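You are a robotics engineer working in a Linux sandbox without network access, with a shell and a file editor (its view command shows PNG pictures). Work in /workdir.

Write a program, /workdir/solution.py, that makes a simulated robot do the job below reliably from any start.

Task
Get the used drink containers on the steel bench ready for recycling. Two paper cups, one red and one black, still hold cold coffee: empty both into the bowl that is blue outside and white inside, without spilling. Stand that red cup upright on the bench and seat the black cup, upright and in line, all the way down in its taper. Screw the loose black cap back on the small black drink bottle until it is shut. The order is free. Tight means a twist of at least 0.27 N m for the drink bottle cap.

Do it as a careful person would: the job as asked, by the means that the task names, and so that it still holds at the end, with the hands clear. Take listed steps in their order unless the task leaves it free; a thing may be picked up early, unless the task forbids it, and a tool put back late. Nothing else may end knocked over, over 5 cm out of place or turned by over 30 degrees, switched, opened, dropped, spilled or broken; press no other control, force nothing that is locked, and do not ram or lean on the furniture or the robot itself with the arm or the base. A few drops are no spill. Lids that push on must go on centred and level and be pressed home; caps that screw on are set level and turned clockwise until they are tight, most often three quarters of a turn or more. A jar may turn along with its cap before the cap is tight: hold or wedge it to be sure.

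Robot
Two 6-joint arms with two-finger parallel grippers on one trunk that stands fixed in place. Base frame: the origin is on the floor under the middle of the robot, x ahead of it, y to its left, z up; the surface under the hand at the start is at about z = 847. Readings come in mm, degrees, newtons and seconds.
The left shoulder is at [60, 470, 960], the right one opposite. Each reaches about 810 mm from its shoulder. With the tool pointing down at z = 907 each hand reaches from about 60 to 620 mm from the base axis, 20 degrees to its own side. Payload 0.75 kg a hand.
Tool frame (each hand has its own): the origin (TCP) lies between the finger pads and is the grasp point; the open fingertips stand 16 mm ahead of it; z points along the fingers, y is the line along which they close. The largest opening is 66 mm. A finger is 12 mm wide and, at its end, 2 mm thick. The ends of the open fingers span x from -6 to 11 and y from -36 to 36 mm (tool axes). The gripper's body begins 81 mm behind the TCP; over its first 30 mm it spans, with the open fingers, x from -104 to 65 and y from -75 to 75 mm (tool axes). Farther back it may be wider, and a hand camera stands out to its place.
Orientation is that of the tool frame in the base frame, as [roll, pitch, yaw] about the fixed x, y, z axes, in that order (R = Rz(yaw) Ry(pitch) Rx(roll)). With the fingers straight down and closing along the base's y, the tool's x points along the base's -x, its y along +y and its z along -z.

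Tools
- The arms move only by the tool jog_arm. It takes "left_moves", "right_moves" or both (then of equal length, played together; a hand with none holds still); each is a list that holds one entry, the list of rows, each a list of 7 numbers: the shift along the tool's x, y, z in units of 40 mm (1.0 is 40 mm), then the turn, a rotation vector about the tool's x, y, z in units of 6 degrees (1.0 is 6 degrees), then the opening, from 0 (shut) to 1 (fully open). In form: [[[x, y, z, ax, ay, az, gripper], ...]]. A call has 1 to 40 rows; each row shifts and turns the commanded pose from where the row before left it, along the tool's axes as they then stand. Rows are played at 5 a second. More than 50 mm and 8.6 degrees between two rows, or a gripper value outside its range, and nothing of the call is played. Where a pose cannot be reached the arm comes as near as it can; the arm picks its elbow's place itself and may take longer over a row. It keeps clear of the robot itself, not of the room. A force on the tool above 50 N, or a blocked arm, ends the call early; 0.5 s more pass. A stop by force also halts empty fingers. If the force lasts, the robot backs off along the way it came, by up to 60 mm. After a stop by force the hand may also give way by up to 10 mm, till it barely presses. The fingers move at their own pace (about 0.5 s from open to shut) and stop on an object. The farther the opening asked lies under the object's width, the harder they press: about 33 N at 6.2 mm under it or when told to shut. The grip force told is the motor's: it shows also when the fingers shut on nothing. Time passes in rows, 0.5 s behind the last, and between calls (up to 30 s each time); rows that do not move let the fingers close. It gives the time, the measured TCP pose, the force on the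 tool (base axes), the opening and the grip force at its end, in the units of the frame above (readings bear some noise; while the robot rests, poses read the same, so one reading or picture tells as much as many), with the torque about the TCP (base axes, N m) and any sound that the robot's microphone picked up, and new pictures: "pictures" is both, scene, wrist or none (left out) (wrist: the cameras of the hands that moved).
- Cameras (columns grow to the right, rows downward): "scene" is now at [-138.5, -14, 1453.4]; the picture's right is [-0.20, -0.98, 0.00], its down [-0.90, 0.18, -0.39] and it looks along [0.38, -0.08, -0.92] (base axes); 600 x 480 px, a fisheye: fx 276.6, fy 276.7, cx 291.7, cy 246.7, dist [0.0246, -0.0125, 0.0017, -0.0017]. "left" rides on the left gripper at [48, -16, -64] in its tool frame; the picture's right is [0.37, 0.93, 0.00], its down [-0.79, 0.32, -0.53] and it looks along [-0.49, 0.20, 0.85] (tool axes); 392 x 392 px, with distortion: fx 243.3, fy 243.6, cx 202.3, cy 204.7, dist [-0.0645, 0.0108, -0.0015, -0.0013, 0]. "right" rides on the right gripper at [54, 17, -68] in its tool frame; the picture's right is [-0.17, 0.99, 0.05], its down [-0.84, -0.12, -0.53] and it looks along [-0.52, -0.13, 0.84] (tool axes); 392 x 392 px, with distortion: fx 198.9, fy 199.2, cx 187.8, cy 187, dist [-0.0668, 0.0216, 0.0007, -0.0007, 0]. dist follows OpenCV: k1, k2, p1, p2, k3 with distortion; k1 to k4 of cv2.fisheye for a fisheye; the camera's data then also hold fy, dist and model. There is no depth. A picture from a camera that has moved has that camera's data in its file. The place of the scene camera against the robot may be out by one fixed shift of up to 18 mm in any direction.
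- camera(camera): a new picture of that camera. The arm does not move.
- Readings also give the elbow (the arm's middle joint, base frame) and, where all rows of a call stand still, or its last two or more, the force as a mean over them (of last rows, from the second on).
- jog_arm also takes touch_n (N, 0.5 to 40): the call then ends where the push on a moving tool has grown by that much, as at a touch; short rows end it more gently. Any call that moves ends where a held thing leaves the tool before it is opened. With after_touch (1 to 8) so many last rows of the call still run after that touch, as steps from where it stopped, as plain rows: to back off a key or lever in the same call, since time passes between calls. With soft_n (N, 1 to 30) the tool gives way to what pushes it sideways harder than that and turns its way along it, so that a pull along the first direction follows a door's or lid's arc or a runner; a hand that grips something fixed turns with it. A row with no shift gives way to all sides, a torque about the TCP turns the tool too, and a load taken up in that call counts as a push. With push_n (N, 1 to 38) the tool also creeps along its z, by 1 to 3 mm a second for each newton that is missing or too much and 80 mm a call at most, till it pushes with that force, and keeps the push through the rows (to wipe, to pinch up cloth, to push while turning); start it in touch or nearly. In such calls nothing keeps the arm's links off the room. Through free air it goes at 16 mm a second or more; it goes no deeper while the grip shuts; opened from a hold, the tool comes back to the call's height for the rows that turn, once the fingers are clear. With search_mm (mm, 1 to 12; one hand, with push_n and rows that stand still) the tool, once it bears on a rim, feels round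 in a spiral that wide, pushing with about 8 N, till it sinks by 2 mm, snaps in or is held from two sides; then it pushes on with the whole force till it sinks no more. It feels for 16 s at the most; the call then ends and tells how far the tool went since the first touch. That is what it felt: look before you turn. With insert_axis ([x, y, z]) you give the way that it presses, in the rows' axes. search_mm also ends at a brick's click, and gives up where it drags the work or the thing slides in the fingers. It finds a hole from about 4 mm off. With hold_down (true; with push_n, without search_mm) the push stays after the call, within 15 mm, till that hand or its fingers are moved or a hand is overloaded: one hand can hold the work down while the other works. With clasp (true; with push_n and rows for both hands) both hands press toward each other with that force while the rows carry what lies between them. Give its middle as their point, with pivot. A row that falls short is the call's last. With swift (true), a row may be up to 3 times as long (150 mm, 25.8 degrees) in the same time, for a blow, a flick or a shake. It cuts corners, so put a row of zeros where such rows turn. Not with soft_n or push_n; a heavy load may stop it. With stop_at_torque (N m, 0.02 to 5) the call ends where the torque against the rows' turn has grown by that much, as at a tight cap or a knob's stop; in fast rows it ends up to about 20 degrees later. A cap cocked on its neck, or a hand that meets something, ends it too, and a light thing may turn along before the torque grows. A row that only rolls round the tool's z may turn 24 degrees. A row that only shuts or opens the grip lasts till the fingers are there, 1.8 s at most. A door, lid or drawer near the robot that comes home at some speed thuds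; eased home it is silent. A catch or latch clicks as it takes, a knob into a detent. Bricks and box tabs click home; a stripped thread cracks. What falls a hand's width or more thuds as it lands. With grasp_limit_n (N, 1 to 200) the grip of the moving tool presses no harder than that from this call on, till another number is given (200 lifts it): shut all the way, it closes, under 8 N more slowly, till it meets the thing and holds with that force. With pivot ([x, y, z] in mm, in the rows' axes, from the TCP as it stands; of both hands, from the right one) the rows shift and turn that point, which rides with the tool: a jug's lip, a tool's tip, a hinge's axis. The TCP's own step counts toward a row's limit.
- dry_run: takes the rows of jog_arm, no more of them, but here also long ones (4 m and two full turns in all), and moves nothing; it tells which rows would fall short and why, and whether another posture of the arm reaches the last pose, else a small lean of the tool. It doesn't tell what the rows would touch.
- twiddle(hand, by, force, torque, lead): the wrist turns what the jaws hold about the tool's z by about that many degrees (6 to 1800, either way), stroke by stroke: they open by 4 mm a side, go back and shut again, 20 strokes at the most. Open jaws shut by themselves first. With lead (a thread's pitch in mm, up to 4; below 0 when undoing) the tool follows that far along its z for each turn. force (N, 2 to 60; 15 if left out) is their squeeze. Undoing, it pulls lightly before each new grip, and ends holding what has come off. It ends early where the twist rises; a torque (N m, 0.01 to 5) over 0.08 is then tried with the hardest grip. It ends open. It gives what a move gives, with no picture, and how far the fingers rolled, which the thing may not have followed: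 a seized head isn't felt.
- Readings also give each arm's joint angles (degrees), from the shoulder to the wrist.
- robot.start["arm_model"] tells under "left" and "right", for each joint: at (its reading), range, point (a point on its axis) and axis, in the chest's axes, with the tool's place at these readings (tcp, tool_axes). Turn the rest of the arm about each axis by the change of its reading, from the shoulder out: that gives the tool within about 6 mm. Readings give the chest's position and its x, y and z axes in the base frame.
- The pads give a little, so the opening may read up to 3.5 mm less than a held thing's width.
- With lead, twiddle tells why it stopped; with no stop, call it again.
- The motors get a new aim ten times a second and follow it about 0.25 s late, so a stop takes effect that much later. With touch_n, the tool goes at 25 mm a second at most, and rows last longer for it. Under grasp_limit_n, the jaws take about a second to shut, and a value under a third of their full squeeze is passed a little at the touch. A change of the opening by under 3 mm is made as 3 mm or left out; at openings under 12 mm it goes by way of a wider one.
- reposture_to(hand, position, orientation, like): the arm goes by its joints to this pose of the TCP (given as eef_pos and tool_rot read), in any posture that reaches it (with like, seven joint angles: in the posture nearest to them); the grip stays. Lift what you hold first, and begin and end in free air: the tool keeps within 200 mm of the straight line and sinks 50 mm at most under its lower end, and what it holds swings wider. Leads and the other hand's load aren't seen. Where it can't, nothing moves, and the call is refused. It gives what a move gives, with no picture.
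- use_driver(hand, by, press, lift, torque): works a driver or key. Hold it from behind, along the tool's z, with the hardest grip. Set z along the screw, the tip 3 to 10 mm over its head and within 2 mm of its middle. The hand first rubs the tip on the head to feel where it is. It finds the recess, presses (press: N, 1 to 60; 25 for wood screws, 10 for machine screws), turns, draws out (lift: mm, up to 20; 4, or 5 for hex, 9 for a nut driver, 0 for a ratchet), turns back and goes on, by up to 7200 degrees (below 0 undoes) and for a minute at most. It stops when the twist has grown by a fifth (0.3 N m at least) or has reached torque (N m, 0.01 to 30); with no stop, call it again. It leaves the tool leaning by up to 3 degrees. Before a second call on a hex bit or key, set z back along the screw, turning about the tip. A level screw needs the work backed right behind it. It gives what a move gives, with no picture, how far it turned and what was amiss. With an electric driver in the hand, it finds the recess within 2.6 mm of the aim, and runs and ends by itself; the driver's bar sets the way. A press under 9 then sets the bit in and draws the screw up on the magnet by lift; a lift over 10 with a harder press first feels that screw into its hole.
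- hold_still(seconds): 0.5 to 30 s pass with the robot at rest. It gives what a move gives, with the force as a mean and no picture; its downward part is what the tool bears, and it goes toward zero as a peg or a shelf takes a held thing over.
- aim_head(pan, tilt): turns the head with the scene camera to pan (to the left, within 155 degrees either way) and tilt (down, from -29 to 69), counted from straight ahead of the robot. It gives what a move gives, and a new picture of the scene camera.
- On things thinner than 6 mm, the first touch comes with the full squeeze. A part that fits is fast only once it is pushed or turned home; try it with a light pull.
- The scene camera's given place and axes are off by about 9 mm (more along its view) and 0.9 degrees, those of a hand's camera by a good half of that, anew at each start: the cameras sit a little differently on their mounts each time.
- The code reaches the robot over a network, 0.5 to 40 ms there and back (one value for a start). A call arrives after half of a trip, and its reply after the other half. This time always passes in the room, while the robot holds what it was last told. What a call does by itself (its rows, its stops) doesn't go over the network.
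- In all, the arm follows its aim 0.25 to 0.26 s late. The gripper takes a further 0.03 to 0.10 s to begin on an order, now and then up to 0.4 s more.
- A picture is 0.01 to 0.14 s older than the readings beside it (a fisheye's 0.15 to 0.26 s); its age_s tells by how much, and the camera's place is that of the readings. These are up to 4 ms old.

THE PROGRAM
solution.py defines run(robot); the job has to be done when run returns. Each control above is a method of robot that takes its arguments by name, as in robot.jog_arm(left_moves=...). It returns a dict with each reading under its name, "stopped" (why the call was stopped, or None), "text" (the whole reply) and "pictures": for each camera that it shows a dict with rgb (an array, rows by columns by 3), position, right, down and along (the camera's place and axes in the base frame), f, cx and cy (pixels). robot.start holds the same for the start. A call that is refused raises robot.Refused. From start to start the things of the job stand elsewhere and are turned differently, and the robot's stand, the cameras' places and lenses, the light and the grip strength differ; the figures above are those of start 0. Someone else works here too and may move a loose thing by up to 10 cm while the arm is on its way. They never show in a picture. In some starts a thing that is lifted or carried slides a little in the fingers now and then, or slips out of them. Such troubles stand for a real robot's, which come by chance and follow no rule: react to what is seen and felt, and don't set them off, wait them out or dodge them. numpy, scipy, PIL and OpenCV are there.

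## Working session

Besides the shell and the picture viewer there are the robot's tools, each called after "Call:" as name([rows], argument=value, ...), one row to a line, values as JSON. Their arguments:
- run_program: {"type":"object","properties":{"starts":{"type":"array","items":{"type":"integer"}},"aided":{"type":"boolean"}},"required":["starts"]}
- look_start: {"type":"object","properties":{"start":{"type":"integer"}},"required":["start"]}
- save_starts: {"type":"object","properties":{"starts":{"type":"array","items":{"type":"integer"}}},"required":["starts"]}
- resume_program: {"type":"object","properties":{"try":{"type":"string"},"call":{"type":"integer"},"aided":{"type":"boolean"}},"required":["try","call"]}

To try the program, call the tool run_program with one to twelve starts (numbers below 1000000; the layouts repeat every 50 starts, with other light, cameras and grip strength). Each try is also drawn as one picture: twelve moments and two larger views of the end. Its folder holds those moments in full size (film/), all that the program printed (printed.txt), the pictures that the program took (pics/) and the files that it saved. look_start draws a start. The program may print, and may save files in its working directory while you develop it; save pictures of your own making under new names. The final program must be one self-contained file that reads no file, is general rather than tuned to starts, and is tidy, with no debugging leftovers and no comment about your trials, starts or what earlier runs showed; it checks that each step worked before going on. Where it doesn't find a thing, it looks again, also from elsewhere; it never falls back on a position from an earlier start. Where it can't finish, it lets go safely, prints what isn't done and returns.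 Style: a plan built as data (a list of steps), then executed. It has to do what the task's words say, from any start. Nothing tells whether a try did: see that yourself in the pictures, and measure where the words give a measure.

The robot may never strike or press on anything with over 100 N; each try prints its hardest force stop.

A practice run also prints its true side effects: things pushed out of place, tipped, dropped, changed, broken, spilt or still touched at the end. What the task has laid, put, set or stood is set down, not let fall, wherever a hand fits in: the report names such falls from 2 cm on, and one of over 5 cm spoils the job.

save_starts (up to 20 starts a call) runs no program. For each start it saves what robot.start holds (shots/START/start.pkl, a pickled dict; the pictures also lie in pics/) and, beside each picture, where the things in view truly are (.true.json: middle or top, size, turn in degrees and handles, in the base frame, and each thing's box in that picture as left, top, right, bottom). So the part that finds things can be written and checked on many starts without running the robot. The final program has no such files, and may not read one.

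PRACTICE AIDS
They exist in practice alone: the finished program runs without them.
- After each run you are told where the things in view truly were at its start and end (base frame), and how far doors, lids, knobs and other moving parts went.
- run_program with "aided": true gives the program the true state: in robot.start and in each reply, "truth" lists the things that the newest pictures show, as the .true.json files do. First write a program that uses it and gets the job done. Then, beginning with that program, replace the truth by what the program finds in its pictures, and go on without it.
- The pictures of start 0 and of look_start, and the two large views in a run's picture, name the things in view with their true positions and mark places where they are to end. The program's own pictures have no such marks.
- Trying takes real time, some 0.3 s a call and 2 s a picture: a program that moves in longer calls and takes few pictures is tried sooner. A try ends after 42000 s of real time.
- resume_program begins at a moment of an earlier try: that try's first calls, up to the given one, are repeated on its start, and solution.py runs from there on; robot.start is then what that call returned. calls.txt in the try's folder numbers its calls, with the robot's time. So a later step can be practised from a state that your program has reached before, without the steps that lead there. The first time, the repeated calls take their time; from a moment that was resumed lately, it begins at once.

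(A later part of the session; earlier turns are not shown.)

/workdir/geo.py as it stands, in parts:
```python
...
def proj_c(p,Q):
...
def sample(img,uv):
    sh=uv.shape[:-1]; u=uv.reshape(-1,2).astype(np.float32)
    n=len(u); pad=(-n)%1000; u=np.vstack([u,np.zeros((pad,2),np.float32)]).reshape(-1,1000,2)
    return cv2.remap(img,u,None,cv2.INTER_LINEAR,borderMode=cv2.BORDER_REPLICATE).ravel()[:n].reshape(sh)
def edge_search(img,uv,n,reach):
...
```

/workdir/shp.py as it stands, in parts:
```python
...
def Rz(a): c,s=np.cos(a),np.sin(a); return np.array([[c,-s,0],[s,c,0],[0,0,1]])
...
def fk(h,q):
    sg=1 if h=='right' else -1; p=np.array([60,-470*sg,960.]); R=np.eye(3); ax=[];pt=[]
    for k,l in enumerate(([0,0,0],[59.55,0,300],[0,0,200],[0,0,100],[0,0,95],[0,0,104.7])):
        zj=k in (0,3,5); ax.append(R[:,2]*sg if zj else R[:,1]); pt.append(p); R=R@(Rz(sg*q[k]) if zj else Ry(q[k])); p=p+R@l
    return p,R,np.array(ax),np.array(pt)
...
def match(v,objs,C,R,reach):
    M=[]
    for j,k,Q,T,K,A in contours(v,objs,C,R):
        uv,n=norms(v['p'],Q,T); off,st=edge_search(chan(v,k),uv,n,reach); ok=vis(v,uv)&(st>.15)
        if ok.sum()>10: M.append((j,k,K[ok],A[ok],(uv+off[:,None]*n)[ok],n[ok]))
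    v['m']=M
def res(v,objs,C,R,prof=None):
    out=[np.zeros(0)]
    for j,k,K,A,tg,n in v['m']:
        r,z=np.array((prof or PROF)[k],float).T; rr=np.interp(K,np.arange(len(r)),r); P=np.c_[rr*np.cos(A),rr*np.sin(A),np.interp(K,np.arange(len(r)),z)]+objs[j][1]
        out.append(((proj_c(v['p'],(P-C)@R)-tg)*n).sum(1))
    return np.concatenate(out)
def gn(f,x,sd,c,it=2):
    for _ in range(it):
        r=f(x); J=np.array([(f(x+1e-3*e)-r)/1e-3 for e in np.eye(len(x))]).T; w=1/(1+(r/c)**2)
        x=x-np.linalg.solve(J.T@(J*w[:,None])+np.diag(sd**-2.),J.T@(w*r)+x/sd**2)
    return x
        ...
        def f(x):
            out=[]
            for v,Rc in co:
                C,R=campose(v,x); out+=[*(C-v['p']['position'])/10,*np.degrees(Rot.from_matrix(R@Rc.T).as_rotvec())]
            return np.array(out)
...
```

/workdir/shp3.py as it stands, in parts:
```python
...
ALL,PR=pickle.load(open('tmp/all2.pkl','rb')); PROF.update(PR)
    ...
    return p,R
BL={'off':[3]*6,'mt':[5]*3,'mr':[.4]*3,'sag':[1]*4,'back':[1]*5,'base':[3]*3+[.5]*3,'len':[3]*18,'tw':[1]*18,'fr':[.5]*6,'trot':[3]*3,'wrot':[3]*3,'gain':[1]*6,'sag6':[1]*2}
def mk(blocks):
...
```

```bash
cd /workdir; cat > fing.py <<'E'
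from geo import *
from scipy.optimize import least_squares
def fmodel(gap):
    xa,xb,zt,sa,sb,y0,ty,yi,ti=-1.42,8.21,16,.35,.212,2.68,.411,0,.095
    P=[];T=[]
    for sg in (-1,1):
        a0=np.array([xa,gap/2+yi,zt]); b0=np.array([xb,gap/2+yi,zt]); c0=np.array([xb,gap/2+y0,zt])
        for o,d,ss,k in ((a0,np.array([-sa,ti,-1]),np.linspace(3,50,16),-1),(a0,b0-a0,np.linspace(.2,.8,6),1),(c0,np.array([sb,ty,-1]),np.linspace(3,26,12),1)):
            for s in ss: P.append((o+d*s)*[1,sg,1]); T.append(d/np.linalg.norm(d)*[1,sg,1]*k*sg)
    return np.array(P),np.array(T)
def mount(p,C,M,img,gap=66):
    P,T=fmodel(gap)
    pr=lambda x,P: proj_c(p,(P-C-x[:3])@(Rot.from_rotvec(np.radians(x[3:])).as_matrix()@M))
    def nrm(x):
        t=pr(x,P+T*.1)-pr(x,P); t/=np.linalg.norm(t,axis=1)[:,None]; return np.c_[t[:,1],-t[:,0]]
    g=np.arange(-14,14.1,1); G=np.stack(np.meshgrid(g,g,g),-1).reshape(-1,3); n=nrm(np.zeros(6))
    uv=proj_c(p,((P[None]-C-G[:,None])@M).reshape(-1,3)).reshape(len(G),-1,2); lg=np.log(img+10)
    x=np.r_[G[np.clip(sample(lg,uv+2*n)-sample(lg,uv-2*n),-.5,.5).mean(1).argmax()],0,0,0]
    for reach in (6,4,3,2,2):
        n=nrm(x); uv=pr(x,P); off,st=edge_search(img,uv,n,reach); ok=(st>.1)&(uv>4).all(1)&(uv<387).all(1); tg=uv+off[:,None]*n
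        x=least_squares(lambda x:np.r_[((pr(x,P)-tg)*n).sum(1)[ok]/0.4,x/[4,4,4,.3,.3,.3]],x,loss='cauchy',f_scale=reach).x
    return x
E
cat > shp4.py <<'E'
from shp3 import *
from fing import mount
for run,h,W,objs,x0 in ALL[:8]:
    m=mount(W[0]['p'],np.mean([v['mc'] for v in W],0),W[0]['mr'],np.mean([v['img'].mean(2) for v in W],0)); print(run,h,m.round(1),x0[10:16].round(1))
    if (run,h) not in (('004_start8','right'),('004_start5','right')): continue
    for v in W:
        C0,R0=v['pose']; mc=v['mc']+m[:3]; mr=Rot.from_rotvec(np.radians(m[3:])).as_matrix()@v['mr']
        cp=lambda x:(C0+x[:3],Rot.from_rotvec(np.radians(x[3:])).as_matrix()@R0); x=np.zeros(6)
        for reach in (5,3,2):
            match(v,objs,*cp(x),reach)
            if len(v['m'])<3: break
            x=gn(lambda x:res(v,objs,*cp(x)),x,np.array([4,4,4,1,1,1.]),reach/4)
        else:
            C,R=cp(x); Rt=R@mr.T; Pt=C-Rt@mc; P,Rr,ax,pt=fk(h,v['q']); B=Rz(v['q'][0])
            print(v['i'],len(v['m']),np.degrees(v['q']).round().astype(int),'dP',((Pt-P)@B).round(1),'dR',(np.degrees(Rot.from_matrix(Rt@Rr.T).as_rotvec())@B).round(1),np.median(abs(res(v,objs,C,R))).round(2))
E
python3 shp4.py
```

```text
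004_start0 left [-5.   2.5  3.7 -0.1 -0.4 -0.3] [-4.6  2.5  1.6 -0.2 -0.4  0. ]
004_start0 right [-2.9  3.6 -1.9 -0.1 -0.1 -0.2] [-3.4  3.9 -2.1 -0.  -0.1 -0. ]
004_start8 left [ 3.4  5.3 -0.8 -0.2 -0.3 -0. ] [ 4.5  4.3 -3.8 -0.2 -0.5 -0.1]
004_start8 right [ 0.9 -0.6 -8.5 -0.1  0.2 -0.1] [  0.8  -1.1 -15.7   0.    0.4   0. ]
7 5 [ 55   6  64   0 109   0] dP [ -1.7 -11.4   5.4] dR [-3.7  5.1 -2. ] 0.26
8 4 [ 55  26  45   0 109   0] dP [ -2.5 -10.8   1.7] dR [-3.4  4.9 -1.6] 0.21
11 4 [ 55  26  45   0 109   0] dP [ -0.5 -10.4  -0.1] dR [-3.4  4.8 -1.7] 0.22
12 3 [ 55  26  45   0 109 -69] dP [ -3.9 -10.3  -3.5] dR [-3.6  3.8 -1.7] 0.14
14 4 [ 55  26  44   0 109   0] dP [ -0.6 -10.   -0.3] dR [-3.4  4.7 -1.3] 0.22
16 4 [ 55  26  46   0 109   0] dP [-0.8 -8.9 -0.1] dR [-3.4  4.8 -1.2] 0.21
18 4 [ 55  26  45   0 109   0] dP [ -0.7 -12.9  -1.4] dR [-3.5  4.9 -1.9] 0.19
20 4 [ 55  25  47   0 108   0] dP [ -0.2 -10.9   0.1] dR [-3.4  4.9 -1.5] 0.19
21 3 [ 55  39  30   0 120   0] dP [-3.8 -8.5  0.2] dR [-3.6  4.4 -1.8] 0.2
22 3 [55 39 26  0 99  0] dP [-9.9 -8.8 -6.1] dR [-3.1  4.2 -2.1] 0.2
23 5 [ 60  -6 100  -1  60   0] dP [  0.5 -13.4  -4.1] dR [-3.2  4.1  0. ] 0.26
24 4 [ 66 -23 126  -3  36   2] dP [ -0.7 -12.   -7.8] dR [-2.6  5.   0.6] 0.32
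25 5 [ 74 -20 138 -58  22  73] dP [  0.7 -14.7  -1.2] dR [-3.8  2.6 -1.5] 0.34
26 4 [  66  -21  149 -168   16  172] dP [10.  -2.  10.1] dR [-2.8 -3.1  2.1] 0.22
27 3 [ 83 -22 128 -53  45  78] dP [  3.  -14.2   2.2] dR [-3.7  2.8 -2.2] 1.01
28 5 [ 60 -19 124  -2  23  82] dP [ -0.6  -7.  -12.5] dR [-2.8  4.7  1.7] 0.2
29 3 [ 60  -3 115  27   1 132] dP [  5.5   9.1 -10.2] dR [-0.8  4.   4.3] 0.29
32 3 [ 31  20  36  27  72 166] dP [  5.2  -2.1 -20.3] dR [-3.   4.3  0. ] 0.18
004_start5 left [ 3.8  0.2  2.  -0.   0.4  0.3] [3.2 0.4 0.8 0.1 0.1 0. ]
004_start5 right [ 2.   2.5  1.3 -0.2  0.2 -0.6] [ 0.8  2.4 -3.3 -0.3  0.4 -0.1]
0 4 [ 50   9  56   0 115  50] dP [ -0.8 -11.    0.3] dR [1.1 4.5 3.5] 0.24
7 5 [ 55   6  63   0 110   0] dP [ -3.6 -10.9   1.6] dR [1.1 4.4 3.3] 0.16
8 5 [ 55  25  46   0 109   0] dP [ -4.8 -10.7   1.1] dR [1.  4.3 3.4] 0.2
9 4 [ 55  26  44   0 109  70] dP [ -4.5 -11.4   0. ] dR [1.  4.3 3.5] 0.26
11 5 [ 55  26  44   0 110   0] dP [ -4.9 -10.8   0.5] dR [0.9 4.2 3.4] 0.18
14 5 [ 55  26  44   0 109   0] dP [ -4.6 -10.3   0.6] dR [1.  4.3 3.5] 0.18
16 5 [ 55  26  44   0 109   0] dP [-4.4 -9.4 -0.1] dR [0.9 4.4 3.5] 0.21
18 5 [ 55  27  45   0 109   0] dP [ -4.4 -10.4   0.7] dR [1.  4.3 3.3] 0.22
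20 5 [ 55  25  46   0 108   0] dP [ -4.3 -10.4  -0.4] dR [0.9 4.3 3.4] 0.22
21 5 [ 55  39  29   0 121   0] dP [-5.8 -9.8  1.6] dR [1.3 4.2 3.3] 0.26
23 4 [ 60  -6 100  -1  60   0] dP [ -5.5 -10.   -5.1] dR [-0.8  4.   2.8] 0.15
24 3 [ 65 -22 126  -3  36   2] dP [-5.4 -9.8 -8.9] dR [-1.6  4.2  2.1] 0.2
25 3 [ 74 -20 138 -60  22  75] dP [  0.4 -20.1   1.3] dR [-5.   5.2 -1.5] 0.33
27 5 [ 83 -22 128 -53  46  78] dP [ -9.5 -24.8  -0.1] dR [-3.6  3.2 -1.8] 0.22
28 5 [ 60 -18 124  -2  23  81] dP [ -2.7 -12.2 -11.3] dR [-2.   4.1  2.1] 0.21
29 3 [ 60  -2 115  29   1 130] dP [ 3.5 -0.6 -8. ] dR [-1.8  3.5  3. ] 0.23
004_start12 left [ 2.  -3.4 -2.5 -0.4  0.1  0.5] [ 2.2 -3.7 -5.3 -0.5  0.  -0. ]
004_start12 right [ 3.1  2.3 -9.5  0.   0.5 -1. ] [  2.4   3.7 -11.8   0.2   0.5  -0. ]
```

```bash
cd /workdir; python3 - <<'E'
s=open('shp3.py').read()
s=s.replace("'base':[3]*3+[.5]*3,'len':[3]*18","'base':[15]*3+[1]*3,'len':[12]*18")
open('shp3.py','w').write(s)
E
python3 shp3.py "[['len'],['base','len'],['base','len','sag','back'],['base','sag','back'],['base','sag','back','fr'],['base','sag','gain']]";  python3 shp3.py "[['base'],['base','sag']]" v
```

```text
['len'] [0.28 0.25 0.43 0.54 0.33 0.46 0.33 0.29] 0.363
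['base', 'len'] [0.24 0.21 0.42 0.55 0.28 0.45 0.32 0.29] 0.346
['base', 'len', 'sag', 'back'] [0.24 0.21 0.39 0.51 0.26 0.38 0.31 0.29] 0.326
['base', 'sag', 'back'] [0.25 0.22 0.41 0.59 0.28 0.4  0.32 0.29] 0.345
['base', 'sag', 'back', 'fr'] [0.25 0.22 0.35 0.57 0.27 0.37 0.32 0.29] 0.329
['base', 'sag', 'gain'] [0.25 0.21 0.42 0.51 0.27 0.41 0.32 0.28] 0.335
['base'] [0.26 0.23 0.45 0.68 0.29 0.47 0.34 0.32] 0.382
[[ -0.2   0.3  -0.2   1.   -1.7  -2.9  -4.5   2.6   3.4  -0.2  -0.4   0.   -5.3   1.2   4.6   0.2   0.3   0. ]
 [  0.1  -0.1  -0.1  -0.3  -0.9   1.2  -3.5   4.1  -1.5  -0.   -0.1  -0.   -2.8   0.2   1.1   0.1   0.4   0. ]
 [  0.2  -0.1  -0.4  -0.1   0.1   0.2   4.6   4.5  -1.9  -0.2  -0.5  -0.1   0.2   0.7   2.8   0.6   0.2  -0. ]
 [  0.8  -0.9  -0.4  -3.2   3.9   1.2   1.3  -0.5  -9.7   0.1   0.3   0.   11.    3.4   2.2  -1.8   0.7   0.1]
 [ -0.4  -0.5   0.2   1.5   0.9  -0.9   3.5   0.2   1.3   0.1   0.1   0.    4.9   1.9   1.3  -0.2   0.7   0. ]
 [  0.1   5.   -0.8   0.2   4.7  -3.9   3.6   1.   -0.   -0.5  -0.1  -0.1  14.9   1.7   0.9   3.9  -1.8   0. ]
 [ -0.1  -0.4   0.1   0.8  -0.7   2.2   2.7  -4.1  -2.7  -0.5  -0.1  -0.   -0.6   1.2   6.5   0.5   0.6   0. ]
 [  0.3   0.4  -0.1  -0.5   0.4   0.    2.8   3.8 -10.2   0.2   0.4  -0.    2.4  -0.6   3.5  -0.    0.2   0. ]]
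['base', 'sag'] [0.26 0.22 0.42 0.58 0.28 0.44 0.32 0.3 ] 0.353
[[ -0.2   0.7   0.3   0.9  -1.6  -2.9  -4.7   2.4   2.3  -0.3  -0.4   0.   -5.3   0.8   3.3  -0.1   0.3   0.   -0.2  -0.4   0.   -0.1]
 [  0.1   0.    0.3  -0.3  -0.9   1.1  -3.4   4.   -2.1  -0.   -0.1  -0.   -2.5   0.8   0.6   0.3   0.4   0.   -0.   -0.2   0.   -0.1]
 [  0.2  -0.8   1.4  -0.1   0.2   0.3   4.7   4.4  -3.6  -0.2  -0.5  -0.    1.    0.3   1.    1.4   0.7  -0.   -0.2  -1.5  -0.2   0.3]
 [  1.    5.1  -1.3  -3.    4.5   1.5   1.6  -0.2 -17.6   0.2   0.4   0.    9.   -6.5  -1.5  -0.4  -0.2   0.1  -2.   -1.6  -0.9  -0.4]
 [ -0.3  -0.4   0.5   1.5   0.9  -0.8   3.1   0.1   1.    0.1   0.1   0.    5.5   1.9   0.8  -0.3   0.5   0.    0.   -0.2   0.6  -0. ]
 [ -0.2   4.3  -3.5   0.3   5.1  -4.2   2.6   1.9  -3.2  -0.4   0.2  -0.1  10.7  -0.4  -3.3   2.4  -0.7  -0.   -0.5   1.2  -1.4  -0.3]
 [ -0.1  -0.2   1.1   0.7  -0.5   2.1   2.6  -4.   -4.7  -0.5  -0.   -0.   -0.7   0.1   3.6   0.2   0.6   0.   -0.2  -0.9   0.    0. ]
 [  0.3   1.1   0.   -0.5   0.6   0.1   2.7   3.7 -11.4   0.2   0.4  -0.    2.   -1.4   2.4   0.1   0.2   0.   -0.3  -0.4  -0.1  -0. ]]
```

```bash
cd /workdir; cat > shp5.py <<'E'
from shp3 import *
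from fing import mount
BL['base']=[15]*3+[.01]*3; BL['off']=[.5,.5,.5,3,3,3]; BL['mt']=[.3]*3; BL['mr']=[.15]*3; BL['sag']=[.4]*4; BL['back']=[.3]*5
def job(A):
    run,h,W,objs,x0=A; cp,sd,sl=mk(['off','mt','mr','base']+eval(sys.argv[1]))
    m=mount(W[0]['p'],np.mean([v['mc'] for v in W],0),W[0]['mr'],np.mean([v['img'].mean(2) for v in W],0))
    for v in W: v['mc']=v['mc']+m[:3]; v['mr']=Rot.from_rotvec(np.radians(m[3:])).as_matrix()@v['mr']; match(v,objs,*v['pose'],4)
    x=np.zeros(len(sd)); x[:6]=x0[:6]; f=lambda x:np.concatenate([res(v,objs,*cp(v,x)) for v in W])
    x=gn(f,x,sd,5,2)
    for reach in (6,4,3,3):
        x=gn(f,x,sd*.3,reach/4,2)
        for v in W: match(v,objs,*cp(v,x),reach)
    txt=f"{run} {h} {np.median(abs(f(x))):.2f} "+' '.join(f'{b}{x[s].round(1)}' for b,s in sl.items())
    if len(sys.argv)>2 and (run,h) in (('004_start8','right'),('004_start5','right')):
      for v in W:
        C0,R0=cp(v,x); c2=lambda y:(C0+y[:3],Rot.from_rotvec(np.radians(y[3:])).as_matrix()@R0); y=np.zeros(6); e0=np.median(abs(res(v,objs,C0,R0))) if v['m'] else 0
        for reach in (6,4,3,2):
            match(v,objs,*c2(y),reach)
            if len(v['m'])<3: break
            y=gn(lambda y:res(v,objs,*c2(y)),y,np.array([2,2,2,.3,.3,.3]),reach/4)
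        else:
            B=Rz(v['q'][0]); txt+=f"\n   {v['i']} {len(v['m'])} {np.degrees(v['q']).round().astype(int)} {(y[:3]@B).round(1)} {(y[3:]@B).round(1)} {e0:.2f} {np.median(abs(res(v,objs,*c2(y)))):.2f} fr {v['fr'].round(0)} {v['p']['age_s']}"
    return txt
from multiprocessing import Pool
for t in Pool(2).imap(job,ALL[:8]): print(t)
E
python3 shp5.py "['sag','back']" v
```

```text
004_start0 left 0.27 off[-0.2  0.3  0.   1.  -1.7 -3.1] mt[ 0.  0. -0.] mr[-0.1  0.  -0. ] base[-5.2  1.1  4.1 -0.   0.   0. ] sag[-0.  -0.1  0.  -0.1] back[ 0.1  0.   0.1  0.  -0.1]
004_start0 right 0.24 off[ 0.1  0.1 -0.  -0.2 -0.9  1.4] mt[-0.2 -0.   0. ] mr[ 0.1 -0.1 -0. ] base[-3.3  0.2 -0.3  0.   0.   0. ] sag[-0.1 -0.1 -0.  -0.1] back[ 0. -0.  0.  0. -0.]
004_start8 left 0.47 off[ 0.2  0.1  0.1 -0.1  0.   0.2] mt[ 0.  -0.1 -0.1] mr[ 0.1 -0.1  0. ] base[ 0.8  0.7  2.1  0.  -0.  -0. ] sag[-0.  -0.2  0.1  0.1] back[ 0.  0.  0.  0. -0.]
004_start8 right 0.60 off[ 1.   0.4  0.2 -3.3  3.9  1.2] mt[ 0.  -0.1 -0. ] mr[0.1 0.1 0. ] base[12.5  4.1  0.3 -0.  -0.   0. ] sag[-0.2 -0.1  0.2 -0.1] back[ 0.1  0.1  0.1 -0.1 -0.2]
   7 5 [ 55   6  64   0 109   0] [-1.3 -0.7  2.5] [-0.2  0.  -0.2] 0.91 0.28 fr [-0.  1.  2. -0.  9.  0.] 0.074
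   8 4 [ 55  26  45   0 109   0] [-1.2 -0.2  2.3] [0.  0.1 0. ] 0.41 0.23 fr [-0.  1.  2. -0. 15.  0.] 0.086
   11 4 [ 55  26  45   0 109   0] [ 0.8 -0.   0.7] [ 0.   0.  -0.1] 0.42 0.25 fr [ 0. -0. -0. -0. -2.  0.] 0.099
   12 3 [ 55  26  45   0 109 -69] [-1.4  1.  -1.1] [-0.1 -0.3 -0.2] 0.26 0.17 fr [-0. -0. -1. -0. -3.  0.] 0.07
   14 4 [ 55  26  44   0 109   0] [0.7 0.5 0.7] [-0.   0.1  0.3] 0.53 0.24 fr [ 0. -0. -0.  0. -1. -0.] 0.069
   16 4 [ 55  26  46   0 109   0] [0.6 1.6 0.5] [0.1 0.1 0.3] 0.95 0.26 fr [ 0.  1.  2.  1. 14. -1.] 0.083
   18 4 [ 55  26  45   0 109   0] [ 0.7 -2.  -0.3] [-0.1  0.2 -0.3] 1.19 0.21 fr [ 0.  1.  2. -0. 13.  0.] 0.097
   20 4 [ 55  25  47   0 108   0] [ 0.9 -0.1  0.6] [-0.   0.1  0. ] 0.35 0.24 fr [-0.  1.  2. -0. 15.  0.] 0.077
   21 3 [ 55  39  30   0 120   0] [-1.1  0.5  0.1] [ 0.   0.  -0.1] 0.50 0.23 fr [ -0.  -1.  -1.  -0. -14.  -0.] 0.092
   22 3 [55 39 26  0 99  0] [-7.1  1.  -0.1] [-0.1  0.1 -0.3] 1.73 0.23 fr [-0.  0.  1. -0. 12.  0.] 0.094
   23 5 [ 60  -6 100  -1  60   0] [ 1.8 -0.8  2.6] [-0.2 -0.4  0.3] 1.88 0.31 fr [ -0.  -0.  -2.  -1. -10.   0.] 0.077
   24 4 [ 66 -23 126  -3  36   2] [-0.4 -0.5  0.6] [-0.2  0.2  0.3] 0.46 0.32 fr [-0. -0. -1. -1. -7.  0.] 0.089
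   25 5 [ 74 -20 138 -58  22  73] [-2.2  0.7  0.7] [-0.1  0.1  0.1] 0.46 0.31 fr [-0. -1. -1. -1.  0.  0.] 0.067
   26 4 [  66  -21  149 -168   16  172] [-3.9 -0.3  0.9] [-0.7  0.2  0.1] 0.85 0.25 fr [ 5. -1. -2.  7.  2. 38.] 0.093
   27 3 [ 83 -22 128 -53  45  78] [ 1.2 -1.  -0.1] [-0.1 -0.1  0.2] 1.39 0.73 fr [-1.  0.  2.  3.  6.  0.] 0.09
   28 5 [ 60 -19 124  -2  23  82] [-2.2  0.8  0.6] [-0.4  0.2  0.6] 0.57 0.21 fr [ 0.  0.  1.  0.  7. -0.] 0.071
   29 3 [ 60  -3 115  27   1 132] [0.8 4.3 3.2] [ 0.4 -0.1  0.7] 1.56 0.41 fr [ 0. -0.  1.  0.  5.  0.] 0.082
   32 3 [ 31  20  36  27  72 166] [-0.5  0.1 -1.3] [-0.2  0.2  0.4] 0.83 0.18 fr [ 1.  1.  2. -1. 20. -1.] 0.087
004_start5 left 0.36 off[-0.3 -0.3  0.2  1.5  0.9 -0.3] mt[-0.2  0.  -0.2] mr[ 0.1 -0.3  0. ] base[ 5.1  3.2 -0.6 -0.   0.   0. ] sag[-0.  -0.2  0.2  0.1] back[-0.1  0.1  0.  -0.   0. ]
004_start5 right 0.45 off[-0.3 -0.1 -0.5  0.5  5.  -3.5] mt[ 0.1 -0.   0. ] mr[-0.1  0.1  0. ] base[12.9  4.1 -3.2  0.   0.  -0. ] sag[ 0.3 -0.1 -1.2  0.6] back[-0.  -0.2  0.  -0.2  0.4]
   0 4 [ 50   9  56   0 115  50] [ 2.  -0.8 -1.3] [ 0.  0. -0.] 0.56 0.29 fr [ 0. -0. -0.  0. -1.  0.] 0.045
   7 5 [ 55   6  63   0 110   0] [ 0.2 -0.8 -0.3] [ 0.1  0.  -0.1] 0.35 0.15 fr [0. 1. 2. 0. 9. 1.] 0.044
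   8 5 [ 55  25  46   0 109   0] [-0.5 -0.5  0.5] [ 0.1 -0.  -0. ] 0.29 0.20 fr [-0.  1.  2. -1. 14.  0.] 0.041
   9 4 [ 55  26  44   0 109  70] [ 0.6 -1.  -1. ] [0.1 0.1 0. ] 0.34 0.22 fr [-0. -0. -0. -0. -1. -0.] 0.026
   11 5 [ 55  26  44   0 110   0] [-0.2 -0.6  0.1] [ 0.1 -0.1 -0. ] 0.35 0.19 fr [ 0.  1.  2.  1. 15.  0.] 0.03
   14 5 [ 55  26  44   0 109   0] [-0.1 -0.3  0.1] [ 0.1 -0.   0.1] 0.22 0.19 fr [-0.  0.  1. -1.  7. -0.] 0.03
   16 5 [ 55  26  44   0 109   0] [ 0.2  0.2 -0.5] [0.1 0.  0.1] 0.59 0.22 fr [ 0.  1.  2.  0. 13. -0.] 0.036
   18 5 [ 55  27  45   0 109   0] [ 0.  -0.6 -0.1] [ 0.1 -0.  -0.1] 0.36 0.23 fr [-0.  1.  0.  0.  2. -0.] 0.031
   20 5 [ 55  25  46   0 108   0] [ 0.2 -0.5 -0.8] [ 0.1 -0.  -0. ] 0.28 0.21 fr [-0.  1.  2. -1. 13. -0.] 0.038
   21 5 [ 55  39  29   0 121   0] [-0.6 -0.2 -0.5] [ 0.  -0.1 -0. ] 0.28 0.26 fr [ -0.  -1.  -1.  -0. -10.   0.] 0.037
   23 4 [ 60  -6 100  -1  60   0] [-1.9 -0.1  0. ] [ 0.1 -0.4 -0.1] 0.50 0.19 fr [ 0. -0. -1.  0. -8.  0.] 0.029
   24 3 [ 65 -22 126  -3  36   2] [-2.4  0.6 -1.1] [ 0.2 -0.3  0. ] 0.62 0.23 fr [ 0.  0. -1. -0. -7. -0.] 0.025
   25 3 [ 74 -20 138 -60  22  75] [-3.7  3.3 -4.1] [0.3 0.8 0.4] 1.69 0.36 fr [ 0. -1. -1. -1. -1.  1.] 0.045
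   27 5 [ 83 -22 128 -53  46  78] [-2.5 -1.4  0.7] [-0.3 -0.6  0.1] 1.40 0.26 fr [-1.  0.  1.  2.  6. -0.] 0.04
   28 5 [ 60 -18 124  -2  23  81] [-3.3 -0.5 -0. ] [ 0.  -0.2  0.4] 0.53 0.26 fr [ 0.  0.  1.  0.  7. -0.] 0.036
   29 3 [ 60  -2 115  29   1 130] [-2.3  1.   3.5] [-0.1 -0.  -0.2] 0.74 0.23 fr [ 0. -0.  1.  0.  5.  0.] 0.022
004_start12 left 0.34 off[-0.   0.1  0.1  0.9 -0.7  2.8] mt[-0.  0. -0.] mr[-0.1 -0.1 -0. ] base[-0.7  1.9  5.  -0.   0.   0. ] sag[-0.  -0.1  0.1  0. ] back[ 0.  0.  0. -0. -0.]
004_start12 right 0.31 off[ 0.3  0.3  0.1 -0.5  0.4  0.9] mt[ 0.   0.  -0.1] mr[ 0.1 -0.   0. ] base[ 2.1 -0.9  2.8 -0.   0.   0. ] sag[-0.1 -0.2 -0.   0.1] back[ 0.1  0.1  0.  -0.1  0. ]
```

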